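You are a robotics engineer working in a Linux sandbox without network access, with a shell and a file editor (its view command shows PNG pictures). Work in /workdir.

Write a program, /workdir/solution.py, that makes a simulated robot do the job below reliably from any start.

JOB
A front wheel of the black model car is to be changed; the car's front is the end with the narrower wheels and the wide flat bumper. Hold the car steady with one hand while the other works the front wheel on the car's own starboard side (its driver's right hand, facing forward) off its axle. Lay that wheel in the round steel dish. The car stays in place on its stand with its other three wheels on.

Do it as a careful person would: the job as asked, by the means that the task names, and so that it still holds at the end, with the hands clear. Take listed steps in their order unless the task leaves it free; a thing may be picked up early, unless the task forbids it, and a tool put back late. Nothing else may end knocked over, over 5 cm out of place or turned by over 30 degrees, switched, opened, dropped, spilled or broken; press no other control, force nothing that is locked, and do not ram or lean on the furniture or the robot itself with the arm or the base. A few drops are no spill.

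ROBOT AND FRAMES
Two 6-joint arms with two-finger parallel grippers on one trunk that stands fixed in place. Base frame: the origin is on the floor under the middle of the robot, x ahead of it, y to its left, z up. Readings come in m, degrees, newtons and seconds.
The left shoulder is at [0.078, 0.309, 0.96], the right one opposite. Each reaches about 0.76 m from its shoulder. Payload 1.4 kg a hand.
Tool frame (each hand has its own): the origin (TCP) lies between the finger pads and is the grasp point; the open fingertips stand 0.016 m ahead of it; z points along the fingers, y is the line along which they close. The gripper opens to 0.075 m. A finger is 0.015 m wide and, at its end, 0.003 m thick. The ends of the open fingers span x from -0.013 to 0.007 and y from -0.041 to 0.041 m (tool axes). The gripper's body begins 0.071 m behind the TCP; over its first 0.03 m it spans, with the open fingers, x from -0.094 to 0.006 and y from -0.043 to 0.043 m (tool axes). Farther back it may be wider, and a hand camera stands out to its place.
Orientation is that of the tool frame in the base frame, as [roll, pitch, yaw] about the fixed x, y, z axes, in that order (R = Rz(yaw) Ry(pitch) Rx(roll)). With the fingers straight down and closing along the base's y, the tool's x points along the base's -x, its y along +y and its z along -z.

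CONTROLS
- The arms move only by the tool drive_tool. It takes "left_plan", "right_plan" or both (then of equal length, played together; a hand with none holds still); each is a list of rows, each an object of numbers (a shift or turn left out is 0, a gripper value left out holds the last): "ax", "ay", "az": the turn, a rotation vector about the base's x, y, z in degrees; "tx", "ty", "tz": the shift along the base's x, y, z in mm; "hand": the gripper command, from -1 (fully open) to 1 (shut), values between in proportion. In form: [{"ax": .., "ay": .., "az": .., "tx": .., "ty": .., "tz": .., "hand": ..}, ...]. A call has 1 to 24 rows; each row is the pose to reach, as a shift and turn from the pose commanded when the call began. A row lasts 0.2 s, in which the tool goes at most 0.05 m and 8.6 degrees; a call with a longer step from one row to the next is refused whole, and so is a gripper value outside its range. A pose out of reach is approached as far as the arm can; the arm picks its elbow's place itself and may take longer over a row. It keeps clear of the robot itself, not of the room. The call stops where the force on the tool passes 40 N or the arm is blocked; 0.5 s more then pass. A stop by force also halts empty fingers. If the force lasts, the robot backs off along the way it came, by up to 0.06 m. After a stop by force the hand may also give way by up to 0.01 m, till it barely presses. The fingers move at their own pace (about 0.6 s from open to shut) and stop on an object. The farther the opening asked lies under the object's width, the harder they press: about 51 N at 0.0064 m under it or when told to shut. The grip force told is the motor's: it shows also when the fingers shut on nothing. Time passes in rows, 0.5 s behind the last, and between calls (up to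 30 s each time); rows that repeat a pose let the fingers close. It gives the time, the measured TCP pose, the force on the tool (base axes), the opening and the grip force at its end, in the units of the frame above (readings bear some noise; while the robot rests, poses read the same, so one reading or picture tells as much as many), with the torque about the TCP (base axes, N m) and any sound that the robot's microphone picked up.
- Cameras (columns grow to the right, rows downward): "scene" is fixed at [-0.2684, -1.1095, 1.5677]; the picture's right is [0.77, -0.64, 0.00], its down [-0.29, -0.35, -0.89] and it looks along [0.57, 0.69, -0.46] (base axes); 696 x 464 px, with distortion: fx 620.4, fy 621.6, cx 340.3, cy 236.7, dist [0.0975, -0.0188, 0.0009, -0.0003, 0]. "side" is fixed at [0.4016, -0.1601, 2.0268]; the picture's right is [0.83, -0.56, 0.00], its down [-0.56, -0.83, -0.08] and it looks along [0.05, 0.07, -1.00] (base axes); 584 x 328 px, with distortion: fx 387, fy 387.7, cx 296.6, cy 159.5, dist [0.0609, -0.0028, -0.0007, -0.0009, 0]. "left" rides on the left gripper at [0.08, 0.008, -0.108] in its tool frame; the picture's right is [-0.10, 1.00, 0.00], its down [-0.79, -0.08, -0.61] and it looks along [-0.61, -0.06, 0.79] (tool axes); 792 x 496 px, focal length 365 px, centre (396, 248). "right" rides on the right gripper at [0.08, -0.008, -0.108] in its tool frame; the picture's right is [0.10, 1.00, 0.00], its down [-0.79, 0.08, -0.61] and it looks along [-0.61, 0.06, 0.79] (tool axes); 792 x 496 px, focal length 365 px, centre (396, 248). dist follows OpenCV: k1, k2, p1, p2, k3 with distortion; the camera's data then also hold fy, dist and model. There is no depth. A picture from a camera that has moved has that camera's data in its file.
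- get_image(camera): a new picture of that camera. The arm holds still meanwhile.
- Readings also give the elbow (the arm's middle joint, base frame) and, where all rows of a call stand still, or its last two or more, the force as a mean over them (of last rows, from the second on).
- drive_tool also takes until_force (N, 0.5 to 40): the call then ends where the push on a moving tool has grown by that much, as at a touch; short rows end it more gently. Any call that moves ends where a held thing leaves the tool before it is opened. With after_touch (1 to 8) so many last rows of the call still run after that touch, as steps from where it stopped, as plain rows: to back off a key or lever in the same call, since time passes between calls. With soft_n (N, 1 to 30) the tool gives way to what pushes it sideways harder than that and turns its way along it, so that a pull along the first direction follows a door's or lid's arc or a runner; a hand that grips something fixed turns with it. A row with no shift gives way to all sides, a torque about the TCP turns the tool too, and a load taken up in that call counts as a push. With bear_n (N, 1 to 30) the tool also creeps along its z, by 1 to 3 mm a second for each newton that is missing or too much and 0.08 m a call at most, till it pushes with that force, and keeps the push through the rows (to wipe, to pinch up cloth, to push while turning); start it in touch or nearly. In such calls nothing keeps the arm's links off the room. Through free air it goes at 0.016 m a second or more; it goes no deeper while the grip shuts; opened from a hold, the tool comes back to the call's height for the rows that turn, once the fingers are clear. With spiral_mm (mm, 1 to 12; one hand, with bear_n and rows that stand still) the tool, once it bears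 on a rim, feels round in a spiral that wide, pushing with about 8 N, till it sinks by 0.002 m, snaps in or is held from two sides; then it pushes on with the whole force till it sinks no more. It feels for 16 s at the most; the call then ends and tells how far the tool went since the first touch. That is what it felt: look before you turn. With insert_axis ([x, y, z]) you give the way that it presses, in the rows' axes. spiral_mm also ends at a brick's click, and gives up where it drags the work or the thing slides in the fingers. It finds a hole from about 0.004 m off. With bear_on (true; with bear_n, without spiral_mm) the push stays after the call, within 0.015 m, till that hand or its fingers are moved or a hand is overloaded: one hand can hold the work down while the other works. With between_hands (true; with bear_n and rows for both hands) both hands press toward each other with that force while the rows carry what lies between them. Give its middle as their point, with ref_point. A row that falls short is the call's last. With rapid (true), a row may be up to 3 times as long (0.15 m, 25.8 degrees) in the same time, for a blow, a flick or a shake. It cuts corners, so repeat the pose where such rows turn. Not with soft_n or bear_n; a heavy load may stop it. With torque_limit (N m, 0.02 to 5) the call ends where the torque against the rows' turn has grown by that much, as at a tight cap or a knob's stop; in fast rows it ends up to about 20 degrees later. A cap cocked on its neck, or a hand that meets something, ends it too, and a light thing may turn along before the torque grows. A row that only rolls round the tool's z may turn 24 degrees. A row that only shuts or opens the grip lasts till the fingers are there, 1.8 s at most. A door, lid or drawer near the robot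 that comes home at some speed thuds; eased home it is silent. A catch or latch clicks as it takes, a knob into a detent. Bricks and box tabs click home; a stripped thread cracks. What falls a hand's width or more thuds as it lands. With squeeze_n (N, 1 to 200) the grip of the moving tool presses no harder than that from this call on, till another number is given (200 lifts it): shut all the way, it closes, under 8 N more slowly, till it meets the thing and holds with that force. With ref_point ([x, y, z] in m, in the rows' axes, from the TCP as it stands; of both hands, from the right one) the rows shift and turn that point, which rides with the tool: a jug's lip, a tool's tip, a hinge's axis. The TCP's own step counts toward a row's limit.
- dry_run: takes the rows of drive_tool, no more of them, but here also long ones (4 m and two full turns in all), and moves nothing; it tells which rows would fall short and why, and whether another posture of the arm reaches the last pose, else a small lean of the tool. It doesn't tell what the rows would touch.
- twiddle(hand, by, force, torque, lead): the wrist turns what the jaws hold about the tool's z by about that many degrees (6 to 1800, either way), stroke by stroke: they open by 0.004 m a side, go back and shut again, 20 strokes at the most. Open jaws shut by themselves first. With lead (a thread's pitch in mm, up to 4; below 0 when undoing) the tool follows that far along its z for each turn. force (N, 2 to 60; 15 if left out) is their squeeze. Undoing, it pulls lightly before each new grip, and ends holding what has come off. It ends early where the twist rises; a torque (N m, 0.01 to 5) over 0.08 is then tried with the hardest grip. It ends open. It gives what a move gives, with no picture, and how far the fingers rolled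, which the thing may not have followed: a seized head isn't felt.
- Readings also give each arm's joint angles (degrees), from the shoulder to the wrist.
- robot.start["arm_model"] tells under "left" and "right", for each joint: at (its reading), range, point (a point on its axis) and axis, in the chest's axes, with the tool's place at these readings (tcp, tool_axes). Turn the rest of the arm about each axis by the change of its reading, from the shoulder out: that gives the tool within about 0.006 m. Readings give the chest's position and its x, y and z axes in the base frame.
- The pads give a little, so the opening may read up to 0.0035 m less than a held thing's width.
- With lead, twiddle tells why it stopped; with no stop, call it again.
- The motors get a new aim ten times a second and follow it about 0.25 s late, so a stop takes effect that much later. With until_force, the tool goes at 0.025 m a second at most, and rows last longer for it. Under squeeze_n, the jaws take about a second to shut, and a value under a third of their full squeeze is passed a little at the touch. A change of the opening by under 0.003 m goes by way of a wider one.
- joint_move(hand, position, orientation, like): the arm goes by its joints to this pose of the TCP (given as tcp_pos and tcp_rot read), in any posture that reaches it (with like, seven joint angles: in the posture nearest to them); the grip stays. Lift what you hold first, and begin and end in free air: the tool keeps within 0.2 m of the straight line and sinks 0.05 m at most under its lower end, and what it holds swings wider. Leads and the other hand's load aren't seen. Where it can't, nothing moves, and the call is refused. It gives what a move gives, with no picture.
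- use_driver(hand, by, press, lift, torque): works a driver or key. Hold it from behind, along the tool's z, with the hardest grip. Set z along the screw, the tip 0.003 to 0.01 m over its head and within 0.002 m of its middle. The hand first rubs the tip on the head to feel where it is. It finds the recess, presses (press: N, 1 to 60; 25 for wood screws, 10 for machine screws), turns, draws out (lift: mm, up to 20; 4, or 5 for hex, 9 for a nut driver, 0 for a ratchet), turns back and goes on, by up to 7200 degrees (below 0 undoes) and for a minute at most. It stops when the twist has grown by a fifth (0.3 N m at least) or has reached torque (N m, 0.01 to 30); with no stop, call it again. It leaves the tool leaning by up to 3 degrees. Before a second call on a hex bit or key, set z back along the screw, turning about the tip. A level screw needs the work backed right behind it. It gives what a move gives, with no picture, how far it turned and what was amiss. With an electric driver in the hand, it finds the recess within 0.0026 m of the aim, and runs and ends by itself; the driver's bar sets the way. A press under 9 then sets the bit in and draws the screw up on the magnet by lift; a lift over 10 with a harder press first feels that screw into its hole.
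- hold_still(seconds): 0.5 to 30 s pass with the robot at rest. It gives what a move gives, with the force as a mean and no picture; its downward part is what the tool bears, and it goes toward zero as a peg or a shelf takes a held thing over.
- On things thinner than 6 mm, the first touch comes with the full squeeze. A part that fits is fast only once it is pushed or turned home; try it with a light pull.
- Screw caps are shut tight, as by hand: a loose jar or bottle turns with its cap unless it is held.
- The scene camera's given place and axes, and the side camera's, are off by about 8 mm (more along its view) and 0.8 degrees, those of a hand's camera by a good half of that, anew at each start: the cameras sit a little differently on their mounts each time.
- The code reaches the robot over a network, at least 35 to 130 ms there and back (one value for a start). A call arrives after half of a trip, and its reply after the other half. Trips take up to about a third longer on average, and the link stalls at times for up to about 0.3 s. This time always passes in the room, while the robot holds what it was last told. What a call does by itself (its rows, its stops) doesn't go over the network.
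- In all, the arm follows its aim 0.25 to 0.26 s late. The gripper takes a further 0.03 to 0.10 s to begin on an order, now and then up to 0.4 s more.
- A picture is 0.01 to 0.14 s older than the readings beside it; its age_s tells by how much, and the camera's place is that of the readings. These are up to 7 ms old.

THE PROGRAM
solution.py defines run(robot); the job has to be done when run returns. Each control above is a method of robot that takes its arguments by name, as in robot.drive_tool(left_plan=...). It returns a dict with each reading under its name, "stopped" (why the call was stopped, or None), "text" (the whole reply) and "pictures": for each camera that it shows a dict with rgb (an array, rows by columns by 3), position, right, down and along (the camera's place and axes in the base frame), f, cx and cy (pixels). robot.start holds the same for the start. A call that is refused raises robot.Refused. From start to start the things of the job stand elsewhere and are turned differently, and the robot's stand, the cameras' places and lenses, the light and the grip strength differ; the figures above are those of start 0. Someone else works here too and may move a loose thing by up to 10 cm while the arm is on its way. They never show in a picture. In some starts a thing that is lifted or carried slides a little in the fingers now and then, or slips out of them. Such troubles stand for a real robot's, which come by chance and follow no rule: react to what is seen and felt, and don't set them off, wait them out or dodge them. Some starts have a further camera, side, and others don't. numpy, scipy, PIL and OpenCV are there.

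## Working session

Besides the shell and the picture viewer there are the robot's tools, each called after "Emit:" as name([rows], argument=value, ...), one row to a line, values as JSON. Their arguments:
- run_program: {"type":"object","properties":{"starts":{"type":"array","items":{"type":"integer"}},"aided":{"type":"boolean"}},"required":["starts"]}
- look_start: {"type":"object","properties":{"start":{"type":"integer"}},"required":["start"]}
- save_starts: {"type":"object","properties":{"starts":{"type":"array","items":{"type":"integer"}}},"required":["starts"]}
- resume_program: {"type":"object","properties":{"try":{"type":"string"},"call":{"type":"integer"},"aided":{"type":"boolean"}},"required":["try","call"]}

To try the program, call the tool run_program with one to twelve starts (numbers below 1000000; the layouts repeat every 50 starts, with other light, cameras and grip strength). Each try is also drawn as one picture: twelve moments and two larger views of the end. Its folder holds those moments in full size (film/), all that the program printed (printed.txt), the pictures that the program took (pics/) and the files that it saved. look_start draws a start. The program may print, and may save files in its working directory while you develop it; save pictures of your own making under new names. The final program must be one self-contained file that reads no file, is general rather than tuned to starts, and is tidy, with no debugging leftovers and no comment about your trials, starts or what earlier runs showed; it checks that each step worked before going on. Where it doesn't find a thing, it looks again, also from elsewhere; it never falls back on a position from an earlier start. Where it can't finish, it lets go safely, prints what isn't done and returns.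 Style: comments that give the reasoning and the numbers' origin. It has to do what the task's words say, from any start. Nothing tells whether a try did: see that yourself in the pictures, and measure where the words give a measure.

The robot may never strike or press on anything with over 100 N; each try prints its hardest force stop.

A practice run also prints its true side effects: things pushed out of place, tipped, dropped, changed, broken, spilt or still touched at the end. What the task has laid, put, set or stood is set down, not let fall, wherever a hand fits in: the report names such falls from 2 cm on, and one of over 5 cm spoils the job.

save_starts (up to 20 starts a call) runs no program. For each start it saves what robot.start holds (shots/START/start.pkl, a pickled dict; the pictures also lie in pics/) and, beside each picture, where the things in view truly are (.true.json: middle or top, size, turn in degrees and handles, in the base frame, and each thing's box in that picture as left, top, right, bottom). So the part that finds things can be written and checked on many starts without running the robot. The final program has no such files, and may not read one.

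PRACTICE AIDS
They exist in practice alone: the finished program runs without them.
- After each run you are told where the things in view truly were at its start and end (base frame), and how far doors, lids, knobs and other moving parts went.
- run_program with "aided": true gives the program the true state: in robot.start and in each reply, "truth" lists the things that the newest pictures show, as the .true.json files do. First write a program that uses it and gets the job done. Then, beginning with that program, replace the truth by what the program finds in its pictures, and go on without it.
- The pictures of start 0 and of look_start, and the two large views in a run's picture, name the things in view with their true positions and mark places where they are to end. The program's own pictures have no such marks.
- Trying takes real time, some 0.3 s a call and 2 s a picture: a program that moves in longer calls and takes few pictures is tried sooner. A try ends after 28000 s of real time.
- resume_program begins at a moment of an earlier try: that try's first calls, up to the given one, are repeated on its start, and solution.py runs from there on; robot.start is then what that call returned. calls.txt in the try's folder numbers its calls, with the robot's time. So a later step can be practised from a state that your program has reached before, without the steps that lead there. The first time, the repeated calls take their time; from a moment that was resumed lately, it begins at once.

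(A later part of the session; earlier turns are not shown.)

```bash
cd /workdir && sed -n 460,930p solution.py
```

```text
            corner = np.int32(view.project(tip)) - 50
            patch = grey[corner[1]:corner[1] + 110, corner[0]:corner[0] + 100]
            labels, _ = ndimage.label(patch < 0.5 * np.percentile(patch, 75))
            # The finger comes up from below, and is the darkest thing there.
            rows, columns = np.nonzero(labels == labels[60:].flat[patch[60:].argmin()])
            ray = view.ray(corner + [columns[rows <= rows.min() + 3].mean(), rows.min()])
            across.append(np.eye(3) - np.outer(ray, ray) / (ray @ ray))
            misses.append(across[-1] @ (tip - view.pos))
        across, misses = np.vstack(across), np.concatenate(misses)
        offset = np.linalg.lstsq(across, misses, rcond=None)[0]
        # One shift of the camera puts both rays through their tips only if both are right.
        if np.linalg.norm(across @ offset - misses) < 0.002 and np.linalg.norm(offset) < 0.035:
            arm.mount = arm.mount + offset @ view.axes
            return
    raise Setback(f'the {arm.side} camera cannot make out its fingertips')


def believed(fit, least, name):
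    if fit.score < least:
        raise Setback(f'{name} is not to be seen')
    return fit


def find_car(arm):
    fits = []
    for lookout in CAR_LOOKOUTS:
        arm.stand_by(*lookout)
        fits.append(spot_car(arm.look()))
        if fits[-1].score > 0.43:  # more than a car fitted back to front can score
            break
    return believed(likeliest(fits), CAR_SEEN, 'the car')


def find_car_again(arm, car):
    """Find the car that the other arm has seen; the two may read it 6 cm apart."""
    for aside, yaw in ((0.06, 25), (0.13, 40), (0.0, 15)):
        arm.stand_by(car.pos[1] - aside, yaw, 33)
        view = arm.look()
        rough = view.search(CAR, car, 0.06, 3)
        # A picture tells the distance least well, so try nearer and farther too.
        ray = rough.at(STRAPS[0]) - view.pos
        seen = likeliest(view.refine(CAR, Pose(rough.pos + ray * share, rough.rot), 0.012, 3)
                         for share in (-0.15, 0, 0.15, 0.3))
        if seen.score > CAR_SEEN:
            return seen
    raise Setback('the car is not to be seen')


def find_dish(arm, height):
    """Search the bench for a rim at about this height. Returns the dish and the picture."""
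    for y, yaw in DISH_LOOKOUTS:
        arm.stand_by(y, yaw)
        view = arm.look()
        ahead = np.r_[arm.tool.pos[:2], height] + turn(UP * yaw) @ X * 0.27
        dish = view.search(DISH, Pose(ahead, np.eye(3)), (0.22, 0.28, 0.045), (2, 2, 0))
        if dish.score > DISH_SEEN:
            return dish, view
    raise Setback('the dish is not to be seen')


# ------------------------------------------------------- taking the wheel off

def face_wheel(arm, wheel):
    """Bring the open hand before the wheel. Returns the wheel and the hand's orientation."""
    axle = wheel.rot @ X
    # Nearly along the axle, and twisted about it so that the hand's body leans away
    # from the other hand.
    rot = turn(axle * 34) @ pointing(76, heading(axle))
    # The gap of 6 cm to the fingertips covers the error of a look from afar.
    before = wheel.pos - axle * 0.092
    for place in (before + UP * 0.13, before):
        arm.travel(place, rot)
        arm.way_out.append(Pose(place, rot))
    found = believed(arm.look().search(WHEEL, wheel, 0.06, 2), WHEEL_SEEN, 'the wheel')
    arm.way_out[-1] = Pose(found.pos - axle * 0.07, rot)
    arm.settle(found.pos - axle * 0.06, rot, 0.003)
    found = arm.look().refine(WHEEL, wheel._replace(pos=found.pos), 0.005, 2)
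    return wheel._replace(pos=believed(found, WHEEL_SEEN, 'the wheel').pos), rot


def touch_deck(arm, car):
    """Rest the shut fingertips on the front deck. Returns the car as this hand sees it,
    and the turn by which the wheel is steered, which shows best from above."""
    # The pitch keeps the wide fingers off the shock tower, and grows where reach demands.
    # With less roll the camera would meet the battery, with more the body the other hand.
    rot = pointing(32, arm.bearing(car.at(DECK)), 38)
    rot = arm.reachable(car.at(DECK) + UP * 0.02, rot, TIP)
    arm.grip(SHUT)
    for back, above, span in ((0.09, 0.04, 0.05), (0.025, 0.025, 0.015)):
        arm.travel(car.at(DECK) - rot @ UP * back + UP * above, rot, TIP)
        arm.way_out.append(Pose(arm.tool.pos + UP * 0.02, rot))
        view = arm.look()
        car = believed(view.search(NOSE, car, span, 3), CAR_SEEN, 'the car')
    wheel = view.refine(LOOSE_WHEEL, car, 0.005, (2, 2, 10))
    believed(wheel, LOOSE_WHEEL_SEEN, 'the wheel')
    arm.travel(car.at(DECK) + UP * 0.015, rot, TIP, 0.01)
    arm.travel(car.at(DECK) - UP * 0.003, rot, TIP, 0.005)
    press_deck(arm, car, -UP * 5)
    return car, turn(UP * heading(car.relate(wheel).rot @ X))


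def press_deck(arm, car, force):
    """Push, and make sure that it is the deck that bears the fingertips: the command lies
    several centimetres deep, so beside the deck they would sink, and on a fitting stay high."""
    arm.press(force)
    miss = (arm.tool.at(TIP) - car.at(DECK)) @ car.rot
    if np.any(np.abs(miss) > (0.03, 0.02, 0.014)):
        raise Setback('the left hand does not rest on the deck')


def grip_wheel(arm, model, wheel, rot, approach, hold=HOLD):
    """Bring the jaws round the tyre by sight and shut them. Returns the wheel in the hand.

    Going straight in, a fingertip that is 3 mm off would butt against the wheel's face. So
    the jaws go in well to one side, where the round tyre leaves them a centimetre, and
    slide onto the diameter from there: if they touch then, they only glance."""
    aside = np.cross(rot @ Y, wheel.rot @ X)
    aside *= np.sign(aside @ rot @ [-1, 0, -2])  # toward the hand's body
    before = -approach * 0.036  # the fingertips are 10 mm short of the tyre

    def sight(wheel, offset):
        arm.settle(wheel.pos - rot @ hold + offset, rot, 0.0015)
        found = believed(arm.look().refine(model, wheel, 0.004, 2), WHEEL_SEEN, 'the wheel')
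        return wheel._replace(pos=found.pos)

    first_seen = sight(wheel, before)
    arm.settle(first_seen.pos - rot @ hold + before + aside * 0.036, rot, 0.004)
    wheel = sight(first_seen, aside * 0.023)
    # Friction and play let the hand trail the level part of the slide by a third.
    arm.travel(wheel.pos - aside * [0.008, 0.008, 0], rot, hold, 0.012)
    for _ in range(3):
        wheel = sight(wheel, ORIGIN)
        if np.linalg.norm(wheel.pos - first_seen.pos) > 0.014:
            raise Setback('a finger pushes the wheel ahead of it')
        miss = np.abs(arm.tool.relate(wheel).pos - hold)
        if np.all(miss < (0.003, 0.0018, 0.004)):
            break
    if np.any(miss > (0.008, 0.004, 0.008)):
        raise Setback('the jaws cannot be lined up with the wheel')
    arm.grip(SHUT)
    if not grips_tyre(arm):
        raise Setback('the jaws did not close on the tyre')
    return arm.tool.relate(wheel)


def grips_tyre(arm):
    return abs(arm.width - 2 * WHEEL_RADIUS) < 0.0045


def pull_wheel(right, left, car, axle):
    """Pull in small steps, of about 7 N each, till the wheel pops out of its seat."""
    start, before = right.tool, left.look()
    for _ in range(7):
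        right.nudge(-axle * 0.005)
        if 'pop' in right.heard:
            return
        if (start.pos - right.tool.pos) @ axle > 0.015:
            # Without the sound, the wheel is off only if the car stayed behind.
            if left.look().travelled(before, car.at(SLEEVE.mean(0)), -axle) < 0.004:
                return
            break
    right.settle(start.pos, start.rot, 0.003)  # puts the car back if it came along
    raise Setback('the wheel did not come off its axle')


def loosen_wheel(left, right, car):
    """Ends with the loosened wheel in the right hand, and the left hand on the car.
    Returns where the wheel sat, as the right arm reads it, and the axle's direction."""
    seen = find_car_again(right, car)
    # The car stands level; the mean of two cameras' headings is better than either.
    level = turn(UP * heading((car.rot + seen.rot) @ X))
    if abs(heading(level @ X)) > 45:
        raise Setback("the car's starboard side is turned away from the robot")
    wheel, rot = face_wheel(right, Pose(seen.pos, level))
    car, steer = touch_deck(left, car)
    axle = steer @ level @ X
    held = grip_wheel(right, WHEEL, Pose(wheel.pos, steer @ level), steer @ rot, axle)
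    # The firm push comes last, as the robot would keep the right hand away from a command
    # that lies so deep. It slants against the pull, the more so the more the fingers do,
    # which spares the soft wrist; the stand's friction alone holds about 8 N of that.
    slant = np.linalg.norm(left.tool.rot[:2, 2])
    press_deck(left, car, level @ [11 * slant, -3 * slant, -15])
    seat = Pose(right.tool.at(held.pos), level)
    pull_wheel(right, left, car, axle)
    right.held = held
    return seat, axle


def take_over_bench(arm, seat, axle):
    """The wheel leaves its axle beyond the bench's edge. Take it over the bench by the
    shortest way and without a halt, low and turned flat: there it would neither fall far
    nor roll."""
    rot, aft = arm.tool.rot, seat.rot @ Y
    # The axle reaches through the wheel's whole width; 12 mm more allow for the hand's lag.
    arm.travel(seat.pos - axle * 0.047 + UP * 0.003, rot, arm.held.pos, 0.01)
    arm.way_out = []
    # Round the axle's end, then across the bumper's corner and well beyond it, so that there
    # is room for the fingers round a fallen wheel. The height clears the dish's rim.
    via = [Pose(seat.at((-0.043, -0.037, 0.037)), turn(aft * 10) @ rot),
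           Pose(seat.at((0.058, -0.155, 0.040)), turn(aft * 33) @ rot)]
    arm.travel(seat.at((0.08, -0.19, 0.042)), turn(aft * 90) @ rot, arm.held.pos, 0.04, via)


# ------------------------------------------------------ laying it in the dish

def look_past_wheel(arm):
    """A picture with the held wheel hidden. Follows the wheel if it has slid in the jaws."""
    if not grips_tyre(arm):
        raise Setback('the wheel slipped out of the jaws')
    view = arm.look()
    wheel = view.refine(WHEEL, arm.tool.carry(arm.held), 0.004, 6)
    if wheel.score > WHEEL_IN_HAND:
        arm.held = arm.tool.relate(wheel)
    view.hide(arm.tool.carry(arm.held).at(TYRE * 1.05))
    return view


def bring_over(arm, spot, clearance, step=0.03, short=0.0):
    """Hold the wheel as flat as reach allows, with its lowest point so far over the spot,
    or at that height but short of the spot along the slant of the fingers."""
    axis = arm.held.rot @ X
    if axis[2] < 0.7:  # taken standing, from above: a level hand would not fit into the dish
        axis = UP
    flat = Rotation.align_vectors([UP], [axis])[0].as_matrix()
    # The hand's slant to the axle adds to the reach when its body leans toward the robot.
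    roll = 100 if axis[0] < 0 else 0
    wish = pointing(0, arm.bearing(spot), roll) @ flat
    rot = arm.reachable(spot + UP * (clearance + 0.025), wish, arm.held.pos, (1, 1, 0.15))
    lying = rot @ arm.held.rot
    # A slanting wheel tips forward from its low edge when it is let go; allow for that.
    back = (lying @ X * WHEEL_HALF + rot @ UP * short) * [1, 1, 0]
    arm.travel(spot - back + UP * (clearance + underside(lying)), rot, arm.held.pos, step)


def sight_dish(arm, dish):
    """Carry the wheel up to where the dish was, and find it anew."""
    for shift, height in ((ORIGIN, 0.035), (ORIGIN, 0.1), (Y * 0.1, 0.1), (-Y * 0.08, 0.1),
                          (-X * 0.08, 0.1)):
        # Stopping short keeps the dish in the picture, and the arm off the end of its reach.
        bring_over(arm, dish.pos + shift, height, short=height + DISH_DEPTH)
        guess = Pose(dish.pos, np.eye(3))
        found = look_past_wheel(arm).search(DISH, guess, (0.14, 0.14, 0.035), (2, 2, 0))
        if found.score > DISH_SEEN:
            return found
    raise Setback('the dish is not to be seen')


def set_down(arm, floor):
    """Lower the wheel till it rests at about this height, let go and draw the hand off."""
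    start = arm.tool.pos[2]
    for step in range(1, 16):
        before = arm.tool.pos[2]
        arm.nudge(-UP * 0.005)
        wheel = arm.tool.carry(arm.held)
        height = wheel.pos[2] - underside(wheel.rot) - floor
        lag = step * 0.005 - (start - arm.tool.pos[2])
        halted = before - arm.tool.pos[2] < 0.0013
        # Friction alone lets the hand trail by up to 15 mm; beyond that it is borne.
        if (halted and height < 0.006) or height < -0.005 or lag > 0.017:
            break
    held, arm.held = arm.held, None
    # The lag is added, so that the hand truly rises and does not drag the wheel sideways.
    away = arm.tool.pos - arm.tool.rot @ UP * 0.04 + UP * (0.015 + max(lag, 0))
    arm.way_out = [Pose(away + UP * 0.04 - X * 0.03, arm.tool.rot)]
    arm.grip(OPEN)
    arm.travel(away, arm.tool.rot, step=0.01)
    if arm.look().refine(WHEEL, arm.tool.carry(held), 0.003, 10).score > WHEEL_IN_HAND:
        arm.held = held
        arm.grip(SHUT)
        raise Setback('the wheel stuck between the open jaws')


def lay_in_dish(arm, dish):
    # Someone may have moved the dish: follow it till it is found where it was expected.
    for _ in range(3):
        expected, dish = dish, sight_dish(arm, dish)
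        if level_distance(dish, expected) < 0.04:
            break
    # First to just over the rim, then to just over the floor.
    for clearance in (DISH_DEPTH + 0.012, 0.015):
        bring_over(arm, dish.pos - UP * DISH_DEPTH, clearance, 0.01)
        arm.way_out = [Pose(arm.tool.pos + UP * 0.05, arm.tool.rot)]
        found = look_past_wheel(arm).search(DISH, dish, 0.02, (2, 2, 0))
        dish = believed(found, DISH_SEEN, 'the dish')
    bring_over(arm, dish.pos - UP * DISH_DEPTH, 0.006, 0.006)
    set_down(arm, dish.pos[2] - DISH_DEPTH)


# ---------------------------------------------------- fetching a fallen wheel

def look_past_car(arm, seat):
    """A picture with the car hidden: its black parts are easily taken for a wheel."""
    view = arm.look()
    view.hide(seat.at(CHASSIS))
    return view


def spot_fallen_wheels(arm, dish, seat, earlier):
    """Yield what looks like a wheel on the bench and was not there in the earlier view:
    spare tyres lie there too."""
    for y, yaw in DISH_LOOKOUTS:
        arm.stand_by(y, yaw)
        view = look_past_car(arm, seat)
        ahead = np.r_[arm.tool.pos[:2], dish.pos[2] - DISH_HEIGHT] + turn(UP * yaw) @ X * 0.25
        for _ in range(3):
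            wheel = spot_wheel(view, ahead, (0.2, 0.25, 0.015), LYING + STANDING, 10)
            darker = view.darkness(wheel.pos) - earlier.darkness(wheel.pos) > 1.5
            view.hide(wheel.at(TYRE * 1.3))
            # The dish was empty, but as it mirrors dark things, it need not have been bright.
            on_dish = level_distance(wheel, dish) < DISH_RADIUS
            if wheel.score > LOOSE_WHEEL_SEEN and (darker or on_dish):
                yield wheel


def from_above(arm, wheel):
    """The hand's orientation for taking a loose wheel, with the jaws across a diameter."""
    reach = arm.reachable(wheel.pos, pointing(15, arm.bearing(wheel.pos)))
    across = np.cross(reach @ UP, wheel.rot @ X)
    # Of the two ways round, take the one that rolls the wrist less.
    across /= np.copysign(np.linalg.norm(across), across @ (2 * reach + arm.tool.rot) @ Y)
    return np.column_stack([np.cross(across, reach @ UP), across, reach @ UP])


def drag_wheel(arm, wheel, shift):
    """Slide a loose wheel over the bench, with the shut fingertips pressed on its middle."""
    top = wheel.pos + UP * underside(wheel.rot)
    rot = arm.reachable(top + UP * 0.02, pointing(15, arm.bearing(top)), TIP)
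    arm.way_out = [Pose(top + shift + UP * 0.06, rot)]
    arm.grip(SHUT)
    arm.travel(top + UP * 0.015, rot, TIP, 0.01)
    arm.travel(top - UP * 0.015, rot, TIP, 0.005)
    arm.nudge(shift)
    arm.back_out()
    arm.grip(OPEN)


def pick_up(arm, wheel, bench, seat):
    """Take a loose wheel. Returns False if it proves to be no wheel, or is too far away."""
    # Two looks, with the wheel at these places of the tool frame, well inside the picture.
    for ahead in ([-0.03, 0, 0.15], [0, 0, 0.085]):
        rot = from_above(arm, wheel)
        if rot[2, 2] > -0.5:  # within 30 degrees of level, the forearm would meet the bench
            return False
        arm.travel(wheel.pos, rot, ahead)
        wheel = spot_wheel(look_past_car(arm, seat), np.r_[wheel.pos[:2], bench],
                           (0.06, 0.06, 0.02), LYING + STANDING + LEANING, 15)
        if wheel.score < LOOSE_WHEEL_NEAR:
            return False
    # A finger needs 15 mm between the tyre and the bumper.
    if seat.relate(wheel).pos[1] + WHEEL_RADIUS + 0.015 > BUMPER[:, 1].min():
        drag_wheel(arm, wheel, seat.rot @ (-0.02, -0.06, 0))
        raise Setback('the wheel lay too near the bumper')
    rot = from_above(arm, wheel)
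    arm.way_out = [Pose(wheel.pos - rot @ UP * 0.03 + UP * 0.06, rot)]
    # Held 7 mm higher, the fingertips stay a centimetre over the bench and pass flat tools.
    arm.held = grip_wheel(arm, LOOSE_WHEEL, wheel, rot, rot @ UP, HOLD - UP @ rot * 0.007)
    return True


# ------------------------------------------------------------------- the job

ATTEMPTS = 7  # each slip costs one, and a wheel that stands on its tread may roll from the jaws


class Job:
    """What has been found and done so far, so that a new attempt goes on from there."""

    def __init__(self, robot):
        shared = dict(robot.start), {}
        self.left, self.right = Arm(robot, 'left', *shared), Arm(robot, 'right', *shared)
        self.dish = None
        self.first_view = None  # the bench before the wheel came off
        self.seat = None        # where the wheel sat, once it is off

    @property
    def wheel_off(self):
        return self.seat is not None

    def attempt(self):
        """Returns only when the wheel is seen in the dish, with both hands clear."""
        self.withdraw()
        if self.right.held is None:
            if self.wheel_off and self.wheel_in_dish():
                return
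            self.fetch_wheel()
            self.withdraw()
        if self.right.held is None:
            raise Setback('the wheel slipped out of the jaws')
        lay_in_dish(self.right, self.dish)
        self.withdraw()
        if not self.wheel_in_dish():
            raise Setback('the wheel is not in the dish')

    def fetch_wheel(self):
        left, right = self.left, self.right
        if self.wheel_off:
            for wheel in spot_fallen_wheels(right, self.dish, self.seat, self.first_view):
                if pick_up(right, wheel, self.dish.pos[2] - DISH_HEIGHT, self.seat):
                    return
        # A wheel that slipped out early may still hang on its axle.
        calibrate(left, 0.2)
        calibrate(right, -0.2)
        car = find_car(left)
        if not self.wheel_off:
            # The rim is about as high as the axle.
            self.dish, self.first_view = find_dish(right, car.pos[2])
        self.seat, axle = loosen_wheel(left, right, car)
        left.press(-UP * 10)  # with the pull gone, a slanting push would slide the stand
        take_over_bench(right, self.seat, axle)

    def wheel_in_dish(self):
        self.dish, view = find_dish(self.right, self.dish.pos[2])
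        wheel = spot_wheel(view, self.dish.pos - UP * DISH_DEPTH, (0.03, 0.03, 0.008), LYING, 3)
        inside = level_distance(wheel, self.dish) < DISH_RADIUS - WHEEL_RADIUS
        return wheel.score > WHEEL_IN_DISH and inside

    def withdraw(self):
        """Take both hands back into free air; the right one keeps a wheel that is off."""
        left, right = self.left, self.right
        if right.held is None or not grips_tyre(right):
            right.held = None
            right.grip(OPEN)
            right.back_out()
        if left.way_out:
            left.back_out()
            left.stand_by(*CAR_LOOKOUTS[0])
        right.back_out()

    def give_up(self):
        """Put a held wheel down where the dish was last seen: if the dish has gone from
        there, it has left the bench free."""
        self.withdraw()
        if self.right.held is not None:
            bring_over(self.right, self.dish.pos, 0.02)
            set_down(self.right, self.dish.pos[2] - DISH_HEIGHT)
            self.withdraw()
        self.right.stand_by(*DISH_LOOKOUTS[0])


def run(robot):
    job = Job(robot)
    for _ in range(ATTEMPTS):
        try:
            job.attempt()
            print('The starboard front wheel is off the car and lies in the dish.')
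            return
        except Setback as why:
            print(f'Setback: {why}.')
    try:
        job.give_up()
    except Setback as why:
        print(f'Not done: the hands are not clear, as {why}.')
    place = 'off the car, but not in the dish' if job.wheel_off else 'still on the car'
    print(f'Not done: the wheel is {place}.')
```

View /workdir/pics/m1.png

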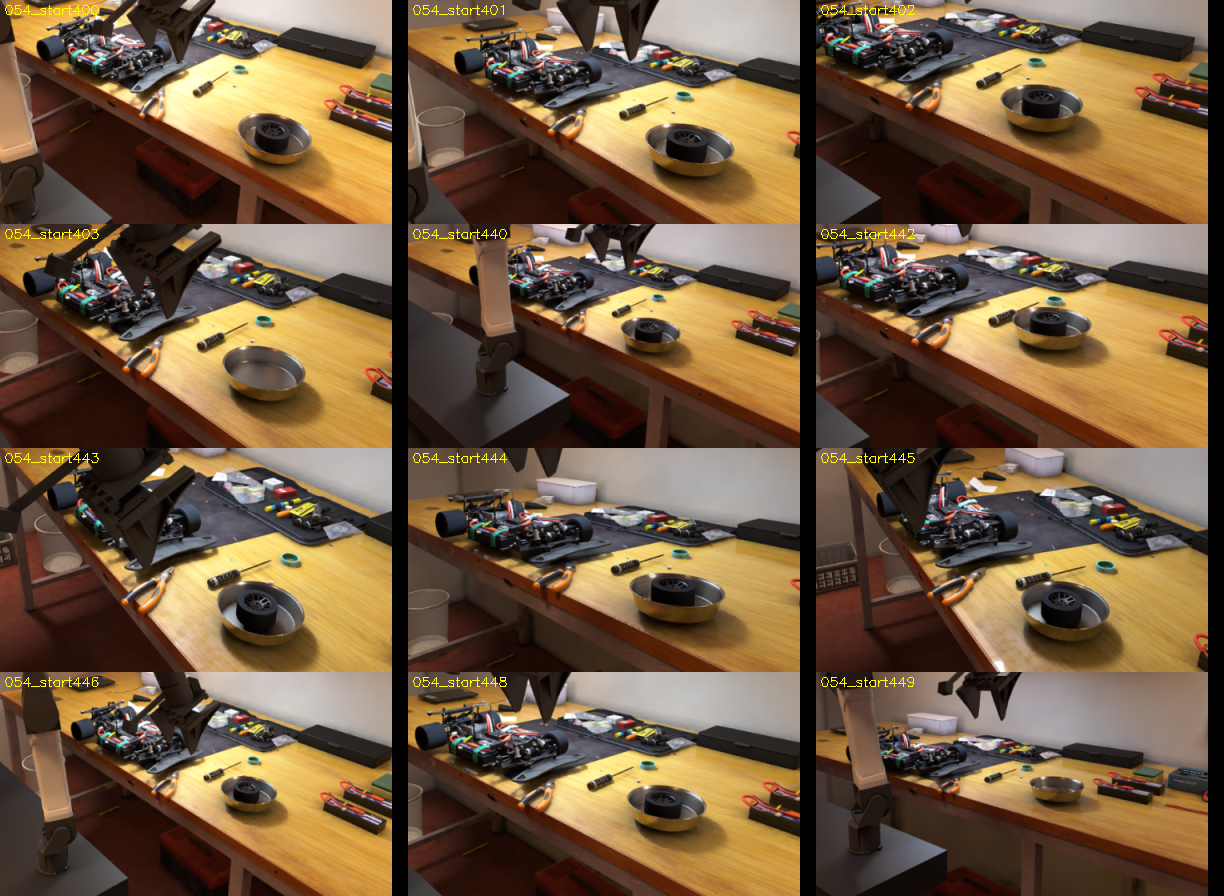

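Emit:
run_program(starts=[504,505,506,507,508,509,510,511,512,513,514,515], aided=false)

```text
start 504: the program ran to its end; ended at 96 s after 70 calls; force stops 0; side effects: none; picture: runs/067_start504/film.png
truly, at the start (base frame, m): model car middle [0.634, 0.069, 0.936], turned -90.0 degrees; steel parts dish middle [0.66, -0.378, 0.871], turned 14.0 degrees; pliers middle [0.546, -0.177, 0.857], turned -153.0 degrees; front wheel middle [0.528, -0.047, 0.896], turned -86.0 degrees; pliers handle middle [0.539, -0.208, 0.858], turned to 0.0 degrees (shut 0.0, open 32.0); body clip middle [0.581, -0.096, 0.914], turned -65.0 degrees; pack A connector middle [0.543, 0.084, 0.907], turned to -0.0 degrees (shut 0.0, open 40.0); right battery plug middle [0.544, 0.06, 0.907], turned 3.0 degrees; right rear battery strap middle [0.543, 0.133, 0.896], turned -90.0 degrees; red battery lead middle [0.544, 0.029, 0.908]; battery pack middle [0.538, 0.098, 0.9], turned -87.0 degrees; right body post middle [0.585, -0.095, 0.909], turned to -0.0 degrees (shut -90.0, open 90.0); rear wheel middle [0.512, 0.244, 0.901], turned -86.0 degrees; right front battery strap middle [0.549, 0.04, 0.895], turned -90.0 degrees; black battery lead middle [0.55, 0.029, 0.909]; pinion gear middle [0.573, 0.168, 0.91], turned to -0.0 degrees (shut 0.0, open 360.0)
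truly, at the end (base frame, m): model car middle [0.635, 0.069, 0.936], turned -90.0 degrees; right front axle middle [0.523, -0.048, 0.896], turned to 8.0 degrees (shut 0.0, open 360.0); steel parts dish middle [0.66, -0.379, 0.871], turned 12.0 degrees; rear wheel middle [0.512, 0.243, 0.901], turned -86.0 degrees; right rear battery strap middle [0.543, 0.132, 0.896], turned -90.0 degrees; pack A connector middle [0.543, 0.083, 0.907], turned to -0.0 degrees (shut 0.0, open 40.0); right battery plug middle [0.545, 0.059, 0.907], turned 4.0 degrees; battery pack middle [0.538, 0.097, 0.9], turned -86.0 degrees; spur gear middle [0.568, 0.2, 0.906], turned to -16.1 degrees (shut 0.0, open 360.0); red battery lead middle [0.545, 0.028, 0.907]; right front battery strap middle [0.549, 0.039, 0.895], turned -90.0 degrees; black battery lead middle [0.551, 0.028, 0.909]; car power switch middle [0.59, 0.036, 0.915], slid to 0.0 (shut 0.0, open 0.004); right steering knuckle middle [0.534, -0.048, 0.896], turned to -0.1 degrees (shut -14.0, open 14.0); pliers handle middle [0.539, -0.208, 0.858], turned to 0.0 degrees (shut 0.0, open 32.0); pliers middle [0.546, -0.177, 0.857], turned -153.0 degrees
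truly, parts that move: pliers handle turns from 0 (shut) to 32 (open) degrees: 0 at the start, 0 to 0 on the way, 0 at the end; pack A connector turns from 0 (shut) to 40 (open) degrees: -0 at the start, -0 to -0 on the way, -0 at the end; right body post turns from -90 (shut) to 90 (open) degrees: -0 at the start, -0 to -0 on the way, -0 at the end; pinion gear turns from 0 (shut) to 360 (open) degrees: -0 at the start, -0 to -0 on the way, -0 at the end; spur gear turns from 0 (shut) to 360 (open) degrees: 0 at the start, -16.1 to 0 on the way, -16.1 at the end; right front axle turns from 0 (shut) to 360 (open) degrees: -0 at the start, -0 to 8.6 on the way, 8 at the end; right rear axle turns from 0 (shut) to 360 (open) degrees: -0 at the start, -0 to -0 on the way, -0 at the end; cooling fan turns from 0 (shut) to 360 (open) degrees: 0 at the start, 0 to 0 on the way, 0 at the end
The starboard front wheel is off the car and lies in the dish.

start 505: the program ran to its end; ended at 503 s after 226 calls; force stops 0; side effects: wheel front right on the floor; picture: runs/067_start505/film.png
truly, at the start (base frame, m): model car middle [0.634, 0.069, 0.936], turned -90.0 degrees; steel parts dish middle [0.66, -0.441, 0.871], turned -100.0 degrees; pliers middle [0.546, -0.177, 0.857], turned -153.0 degrees; front wheel middle [0.528, -0.047, 0.896], turned -86.0 degrees; pliers handle middle [0.539, -0.208, 0.858], turned to 0.0 degrees (shut 0.0, open 32.0); body clip middle [0.581, -0.096, 0.914], turned -65.0 degrees; right body post middle [0.585, -0.095, 0.909], turned to -0.0 degrees (shut -90.0, open 90.0); red battery lead middle [0.544, 0.029, 0.908]; black battery lead middle [0.55, 0.029, 0.909]; right front battery strap middle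 [0.549, 0.04, 0.895], turned -90.0 degrees; rear wheel middle [0.512, 0.244, 0.901], turned -86.0 degrees; right battery plug middle [0.544, 0.06, 0.907], turned 3.0 degrees; pack A connector middle [0.543, 0.084, 0.907], turned to -0.0 degrees (shut 0.0, open 40.0); battery pack middle [0.538, 0.098, 0.9], turned -87.0 degrees; body clip middle [0.674, -0.087, 0.914], turned -144.0 degrees; left body post middle [0.676, -0.091, 0.909], turned to -0.0 degrees (shut -90.0, open 90.0)
truly, at the end (base frame, m): model car middle [0.635, 0.069, 0.936], turned -90.0 degrees; right front axle middle [0.523, -0.048, 0.896], turned to 5.0 degrees (shut 0.0, open 360.0); steel parts dish middle [0.66, -0.441, 0.871], turned -100.0 degrees; right rear axle middle [0.508, 0.243, 0.901], turned to 5.0 degrees (shut 0.0, open 360.0); rear wheel middle [0.512, 0.243, 0.901], turned -86.0 degrees; right rear battery strap middle [0.543, 0.132, 0.896], turned -90.0 degrees; pack A connector middle [0.543, 0.083, 0.907], turned to -0.0 degrees (shut 0.0, open 40.0); right battery plug middle [0.545, 0.059, 0.907], turned 4.0 degrees; pinion gear middle [0.574, 0.167, 0.91], turned to 28.9 degrees (shut 0.0, open 360.0); spur gear middle [0.568, 0.2, 0.906], turned to -10.0 degrees (shut 0.0, open 360.0); battery pack middle [0.538, 0.097, 0.9], turned -86.0 degrees; red battery lead middle [0.545, 0.028, 0.907]; right front battery strap middle [0.549, 0.039, 0.895], turned -90.0 degrees; black battery lead middle [0.551, 0.028, 0.909]; cooling fan middle [0.622, 0.085, 0.916], turned to 0.0 degrees (shut 0.0, open 360.0); right steering knuckle middle [0.535, -0.048, 0.896], turned to -0.4 degrees (shut -14.0, open 14.0)
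truly, parts that move: pliers handle turns from 0 (shut) to 32 (open) degrees: 0 at the start, 0 to 0 on the way, 0 at the end; right body post turns from -90 (shut) to 90 (open) degrees: -0 at the start, -0 to -0 on the way, 0 at the end; pack A connector turns from 0 (shut) to 40 (open) degrees: -0 at the start, -0 to -0 on the way, -0 at the end; left body post turns from -90 (shut) to 90 (open) degrees: -0 at the start, -0 to -0 on the way, 0 at the end; spur gear turns from 0 (shut) to 360 (open) degrees: 0 at the start, -10 to 0 on the way, -10 at the end; pinion gear turns from 0 (shut) to 360 (open) degrees: -0 at the start, -0 to 28.9 on the way, 28.9 at the end; right steering knuckle turns from -14 (shut) to 14 (open) degrees: 0 at the start, -0.4 to 0 on the way, -0.4 at the end; right rear axle turns from 0 (shut) to 360 (open) degrees: -0 at the start, -0 to 5 on the way, 5 at the end
Setback: the right arm was stopped: stopped in row 7 (right hand): the held thing left the tool; the commanded pose is now the measured one.
Setback: the wheel is not to be seen.
Setback: the wheel is not to be seen.
Setback: the wheel is not to be seen.
Setback: the wheel is not to be seen.
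Setback: the wheel is not to be seen.
Setback: the wheel is not to be seen.
Not done: the wheel is off the car, but not in the dish.

start 506: the program ran to its end; ended at 95 s after 68 calls; force stops 0; side effects: none; picture: runs/067_start506/film.png
truly, at the start (base frame, m): model car middle [0.534, 0.019, 0.936], turned -90.0 degrees; right front axle middle [0.422, -0.097, 0.896], turned to -0.0 degrees (shut 0.0, open 360.0); steel parts dish middle [0.529, -0.547, 0.871], turned 26.0 degrees; front wheel middle [0.428, -0.097, 0.896], turned -86.0 degrees; rear wheel middle [0.412, 0.194, 0.901], turned -86.0 degrees; right rear battery strap middle [0.443, 0.083, 0.896], turned -90.0 degrees; pliers middle [0.446, -0.227, 0.857], turned -153.0 degrees; pack A connector middle [0.443, 0.034, 0.907], turned to -0.0 degrees (shut 0.0, open 40.0); body clip middle [0.481, -0.146, 0.914], turned -65.0 degrees; battery pack middle [0.438, 0.048, 0.9], turned -87.0 degrees; right battery plug middle [0.444, 0.01, 0.907], turned 3.0 degrees; right body post middle [0.485, -0.145, 0.909], turned to -0.0 degrees (shut -90.0, open 90.0); pliers handle middle [0.439, -0.258, 0.858], turned to 0.0 degrees (shut 0.0, open 32.0); pinion gear middle [0.473, 0.118, 0.91], turned to -0.0 degrees (shut 0.0, open 360.0); spur gear middle [0.468, 0.151, 0.906], turned to 0.0 degrees (shut 0.0, open 360.0); right front battery strap middle [0.449, -0.01, 0.895], turned -90.0 degrees
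truly, at the end (base frame, m): model car middle [0.535, 0.019, 0.936], turned -90.0 degrees; right front axle middle [0.423, -0.098, 0.896], turned to 5.8 degrees (shut 0.0, open 360.0); steel parts dish middle [0.529, -0.547, 0.871], turned 26.0 degrees; rear wheel middle [0.412, 0.193, 0.901], turned -86.0 degrees; spur gear middle [0.468, 0.151, 0.906], turned to -11.7 degrees (shut 0.0, open 360.0); pinion gear middle [0.474, 0.117, 0.91], turned to 33.7 degrees (shut 0.0, open 360.0); right rear battery strap middle [0.443, 0.082, 0.896], turned -90.0 degrees; pack A connector middle [0.443, 0.034, 0.907], turned to -0.0 degrees (shut 0.0, open 40.0); battery pack middle [0.438, 0.047, 0.9], turned -86.0 degrees; right battery plug middle [0.445, 0.009, 0.907], turned 4.0 degrees; right front battery strap middle [0.449, -0.011, 0.895], turned -90.0 degrees; red battery lead middle [0.445, -0.022, 0.908]; black battery lead middle [0.451, -0.022, 0.909]; car power switch middle [0.49, -0.014, 0.915], slid to 0.0 (shut 0.0, open 0.004); pliers handle middle [0.439, -0.258, 0.858], turned to 0.0 degrees (shut 0.0, open 32.0); pliers middle [0.446, -0.227, 0.857], turned -153.0 degrees
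truly, parts that move: right front axle turns from 0 (shut) to 360 (open) degrees: -0 at the start, -0 to 5.9 on the way, 5.8 at the end; pack A connector turns from 0 (shut) to 40 (open) degrees: -0 at the start, -0 to -0 on the way, -0 at the end; right body post turns from -90 (shut) to 90 (open) degrees: -0 at the start, -0 to -0 on the way, 0 at the end; pliers handle turns from 0 (shut) to 32 (open) degrees: 0 at the start, 0 to 0 on the way, 0 at the end; pinion gear turns from 0 (shut) to 360 (open) degrees: -0 at the start, -0 to 33.7 on the way, 33.7 at the end; spur gear turns from 0 (shut) to 360 (open) degrees: 0 at the start, -11.7 to 0 on the way, -11.7 at the end; car power switch slides from 0 (shut) to 4 (open) mm: 0 at the start, 0 to 0 on the way, 0 at the end; cooling fan turns from 0 (shut) to 360 (open) degrees: 0 at the start, 0 to 0 on the way, 0 at the end
The starboard front wheel is off the car and lies in the dish.

start 507: the program ran to its end; ended at 94 s after 70 calls; force stops 0; side effects: none; picture: runs/067_start507/film.png
truly, at the start (base frame, m): model car middle [0.534, 0.069, 0.936], turned -90.0 degrees; steel parts dish middle [0.532, -0.392, 0.871], turned 169.0 degrees; front wheel middle [0.428, -0.047, 0.896], turned -86.0 degrees; pliers middle [0.446, -0.177, 0.857], turned -153.0 degrees; body clip middle [0.481, -0.096, 0.914], turned -65.0 degrees; pliers handle middle [0.439, -0.208, 0.858], turned to 0.0 degrees (shut 0.0, open 32.0); right body post middle [0.485, -0.095, 0.909], turned to -0.0 degrees (shut -90.0, open 90.0); red battery lead middle [0.444, 0.029, 0.908]; right front battery strap middle [0.449, 0.04, 0.895], turned -90.0 degrees; right battery plug middle [0.444,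 0.06, 0.907], turned 3.0 degrees; rear wheel middle [0.412, 0.244, 0.901], turned -86.0 degrees; pack A connector middle [0.443, 0.084, 0.907], turned to -0.0 degrees (shut 0.0, open 40.0); body clip middle [0.574, -0.087, 0.914], turned -144.0 degrees; left body post middle [0.576, -0.091, 0.909], turned to -0.0 degrees (shut -90.0, open 90.0); battery pack middle [0.438, 0.098, 0.9], turned -87.0 degrees; right rear battery strap middle [0.443, 0.133, 0.896], turned -90.0 degrees
truly, at the end (base frame, m): model car middle [0.535, 0.069, 0.936], turned -90.0 degrees; right front axle middle [0.423, -0.048, 0.896], turned to 15.6 degrees (shut 0.0, open 360.0); steel parts dish middle [0.532, -0.392, 0.871], turned 169.0 degrees; rear wheel middle [0.412, 0.243, 0.901], turned -86.0 degrees; right rear battery strap middle [0.443, 0.132, 0.896], turned -90.0 degrees; pack A connector middle [0.443, 0.084, 0.907], turned to -0.0 degrees (shut 0.0, open 40.0); pinion gear middle [0.474, 0.167, 0.91], turned to 89.9 degrees (shut 0.0, open 360.0); spur gear middle [0.468, 0.201, 0.906], turned to -31.1 degrees (shut 0.0, open 360.0); battery pack middle [0.438, 0.097, 0.9], turned -86.0 degrees; red battery lead middle [0.445, 0.028, 0.908]; black battery lead middle [0.451, 0.028, 0.909]; right front battery strap middle [0.449, 0.039, 0.895], turned -90.0 degrees; car power switch middle [0.49, 0.036, 0.915], slid to 0.0 (shut 0.0, open 0.004); front wheel middle [0.531, -0.39, 0.881], turned -155.0 degrees; right steering knuckle middle [0.434, -0.047, 0.896], turned to -0.8 degrees (shut -14.0, open 14.0); car stand middle [0.522, 0.068, 0.863], turned -90.0 degrees
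truly, parts that move: pliers handle turns from 0 (shut) to 32 (open) degrees: 0 at the start, 0 to 0 on the way, 0 at the end; right body post turns from -90 (shut) to 90 (open) degrees: -0 at the start, -0 to -0 on the way, -0 at the end; pack A connector turns from 0 (shut) to 40 (open) degrees: -0 at the start, -0 to -0 on the way, -0 at the end; left body post turns from -90 (shut) to 90 (open) degrees: -0 at the start, -0 to -0 on the way, 0 at the end; spur gear turns from 0 (shut) to 360 (open) degrees: 0 at the start, -31.1 to 0 on the way, -31.1 at the end; pinion gear turns from 0 (shut) to 360 (open) degrees: -0 at the start, -0 to 89.9 on the way, 89.9 at the end; right front axle turns from 0 (shut) to 360 (open) degrees: -0 at the start, -0 to 15.8 on the way, 15.6 at the end; right rear axle turns from 0 (shut) to 360 (open) degrees: -0 at the start, -0 to -0 on the way, -0 at the end
The starboard front wheel is off the car and lies in the dish.

start 508: the program ran to its end; ended at 93 s after 69 calls; force stops 0; side effects: none; picture: runs/067_start508/film.png
truly, at the start (base frame, m): model car middle [0.534, 0.019, 0.936], turned -90.0 degrees; right front axle middle [0.422, -0.097, 0.896], turned to -0.0 degrees (shut 0.0, open 360.0); steel parts dish middle [0.544, -0.522, 0.871], turned -177.0 degrees; front wheel middle [0.428, -0.097, 0.896], turned -86.0 degrees; body clip middle [0.481, -0.146, 0.914], turned -65.0 degrees; pliers middle [0.446, -0.227, 0.857], turned -153.0 degrees; right body post middle [0.485, -0.145, 0.909], turned to -0.0 degrees (shut -90.0, open 90.0); red battery lead middle [0.444, -0.021, 0.908]; pliers handle middle [0.439, -0.258, 0.858], turned to 0.0 degrees (shut 0.0, open 32.0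); right front battery strap middle [0.449, -0.01, 0.895], turned -90.0 degrees; right battery plug middle [0.444, 0.01, 0.907], turned 3.0 degrees; pack A connector middle [0.443, 0.034, 0.907], turned to -0.0 degrees (shut 0.0, open 40.0); battery pack middle [0.438, 0.048, 0.9], turned -87.0 degrees; body clip middle [0.574, -0.137, 0.914], turned -144.0 degrees; left body post middle [0.576, -0.141, 0.909], turned to -0.0 degrees (shut -90.0, open 90.0); right rear battery strap middle [0.443, 0.083, 0.896], turned -90.0 degrees
truly, at the end (base frame, m): model car middle [0.535, 0.019, 0.936], turned -90.0 degrees; right front axle middle [0.423, -0.097, 0.896], turned to 33.6 degrees (shut 0.0, open 360.0); steel parts dish middle [0.544, -0.522, 0.871], turned -177.0 degrees; rear wheel middle [0.412, 0.193, 0.901], turned -86.0 degrees; spur gear middle [0.468, 0.15, 0.906], turned to -67.1 degrees (shut 0.0, open 360.0); right rear battery strap middle [0.443, 0.081, 0.896], turned -90.0 degrees; pack A connector middle [0.443, 0.033, 0.907], turned to -0.0 degrees (shut 0.0, open 40.0); right battery plug middle [0.445, 0.008, 0.907], turned 4.0 degrees; battery pack middle [0.439, 0.047, 0.9], turned -86.0 degrees; red battery lead middle [0.445, -0.022, 0.908]; right front battery strap middle [0.449, -0.011, 0.895], turned -90.0 degrees; black battery lead middle [0.451, -0.022, 0.909]; car power switch middle [0.491, -0.014, 0.915], slid to 0.0 (shut 0.0, open 0.004); pliers handle middle [0.439, -0.258, 0.858], turned to 0.0 degrees (shut 0.0, open 32.0); pliers middle [0.446, -0.227, 0.857], turned -153.0 degrees; front wheel middle [0.543, -0.518, 0.881], turned -162.0 degrees
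truly, parts that move: right front axle turns from 0 (shut) to 360 (open) degrees: -0 at the start, -0 to 33.6 on the way, 33.6 at the end; right body post turns from -90 (shut) to 90 (open) degrees: -0 at the start, -0 to -0 on the way, -0 at the end; pliers handle turns from 0 (shut) to 32 (open) degrees: 0 at the start, 0 to 0 on the way, 0 at the end; pack A connector turns from 0 (shut) to 40 (open) degrees: -0 at the start, -0 to -0 on the way, -0 at the end; left body post turns from -90 (shut) to 90 (open) degrees: -0 at the start, -0 to -0 on the way, -0 at the end; spur gear turns from 0 (shut) to 360 (open) degrees: 0 at the start, -67.1 to 0 on the way, -67.1 at the end; pinion gear turns from 0 (shut) to 360 (open) degrees: -0 at the start, -0 to -0 on the way, -0 at the end; cooling fan turns from 0 (shut) to 360 (open) degrees: 0 at the start, 0 to 0 on the way, 0 at the end
The starboard front wheel is off the car and lies in the dish.

start 509: the program ran to its end; ended at 95 s after 68 calls; force stops 0; side effects: none; picture: runs/067_start509/film.png
truly, at the start (base frame, m): model car middle [0.584, 0.069, 0.936], turned -90.0 degrees; steel parts dish middle [0.539, -0.454, 0.871], turned -24.0 degrees; front wheel middle [0.478, -0.047, 0.896], turned -86.0 degrees; pliers middle [0.496, -0.177, 0.857], turned -153.0 degrees; body clip middle [0.531, -0.096, 0.914], turned -65.0 degrees; pliers handle middle [0.489, -0.208, 0.858], turned to 0.0 degrees (shut 0.0, open 32.0); right body post middle [0.535, -0.095, 0.909], turned to -0.0 degrees (shut -90.0, open 90.0); red battery lead middle [0.494, 0.029, 0.908]; black battery lead middle [0.5, 0.029, 0.909]; right front battery strap middle [0.499, 0.04, 0.895], turned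 -90.0 degrees; right battery plug middle [0.494, 0.06, 0.907], turned 3.0 degrees; rear wheel middle [0.462, 0.244, 0.901], turned -86.0 degrees; pack A connector middle [0.493, 0.084, 0.907], turned to -0.0 degrees (shut 0.0, open 40.0); battery pack middle [0.488, 0.098, 0.9], turned -87.0 degrees; body clip middle [0.624, -0.087, 0.914], turned -144.0 degrees; left body post middle [0.626, -0.091, 0.909], turned to -0.0 degrees (shut -90.0, open 90.0)
truly, at the end (base frame, m): model car middle [0.585, 0.069, 0.936], turned -90.0 degrees; right front axle middle [0.473, -0.048, 0.896], turned to 2.7 degrees (shut 0.0, open 360.0); steel parts dish middle [0.539, -0.454, 0.871], turned -24.0 degrees; rear wheel middle [0.462, 0.243, 0.901], turned -86.0 degrees; right rear battery strap middle [0.493, 0.132, 0.896], turned -90.0 degrees; pack A connector middle [0.493, 0.083, 0.907], turned to -0.0 degrees (shut 0.0, open 40.0); pinion gear middle [0.524, 0.167, 0.91], turned to 15.9 degrees (shut 0.0, open 360.0); spur gear middle [0.518, 0.2, 0.906], turned to -5.5 degrees (shut 0.0, open 360.0); right battery plug middle [0.495, 0.059, 0.907], turned 4.0 degrees; battery pack middle [0.489, 0.097, 0.9], turned -86.0 degrees; red battery lead middle [0.495, 0.028, 0.908]; right front battery strap middle [0.499, 0.039, 0.895], turned -90.0 degrees; black battery lead middle [0.501, 0.028, 0.909]; car power switch middle [0.541, 0.036, 0.915], slid to 0.0 (shut 0.0, open 0.004); front wheel middle [0.547, -0.442, 0.881], turned -151.0 degrees; cooling fan middle [0.573, 0.085, 0.916], turned to -0.0 degrees (shut 0.0, open 360.0)
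truly, parts that move: pliers handle turns from 0 (shut) to 32 (open) degrees: 0 at the start, 0 to 0 on the way, 0 at the end; right body post turns from -90 (shut) to 90 (open) degrees: -0 at the start, -0 to -0 on the way, -0 at the end; pack A connector turns from 0 (shut) to 40 (open) degrees: -0 at the start, -0 to -0 on the way, -0 at the end; left body post turns from -90 (shut) to 90 (open) degrees: -0 at the start, -0 to -0 on the way, -0 at the end; spur gear turns from 0 (shut) to 360 (open) degrees: 0 at the start, -5.5 to 0 on the way, -5.5 at the end; pinion gear turns from 0 (shut) to 360 (open) degrees: -0 at the start, -0 to 15.9 on the way, 15.9 at the end; right front axle turns from 0 (shut) to 360 (open) degrees: -0 at the start, -0 to 2.8 on the way, 2.7 at the end; right rear axle turns from 0 (shut) to 360 (open) degrees: -0 at the start, -0 to -0 on the way, -0 at the end
The starboard front wheel is off the car and lies in the dish.

start 510: the program ran to its end; ended at 36 s after 44 calls; force stops 0; side effects: none; picture: runs/067_start510/film.png
truly, at the start (base frame, m): model car middle [0.534, 0.019, 0.936], turned -90.0 degrees; right front axle middle [0.422, -0.097, 0.896], turned to -0.0 degrees (shut 0.0, open 360.0); steel parts dish middle [0.542, -0.512, 0.871], turned 51.0 degrees; front wheel middle [0.428, -0.097, 0.896], turned -86.0 degrees; red battery lead middle [0.444, -0.021, 0.908]; body clip middle [0.481, -0.146, 0.914], turned -65.0 degrees; black battery lead middle [0.45, -0.021, 0.909]; pliers middle [0.446, -0.227, 0.857], turned -153.0 degrees; right body post middle [0.485, -0.145, 0.909], turned to -0.0 degrees (shut -90.0, open 90.0); right front battery strap middle [0.449,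 -0.01, 0.895], turned -90.0 degrees; right battery plug middle [0.444, 0.01, 0.907], turned 4.0 degrees; rear wheel middle [0.412, 0.194, 0.901], turned -86.0 degrees; pliers handle middle [0.439, -0.258, 0.858], turned to 0.0 degrees (shut 0.0, open 32.0); pack A connector middle [0.443, 0.034, 0.907], turned to -0.0 degrees (shut 0.0, open 40.0); car power switch middle [0.49, -0.013, 0.915], slid to 0.0 (shut 0.0, open 0.004); battery pack middle [0.438, 0.048, 0.9], turned -86.0 degrees
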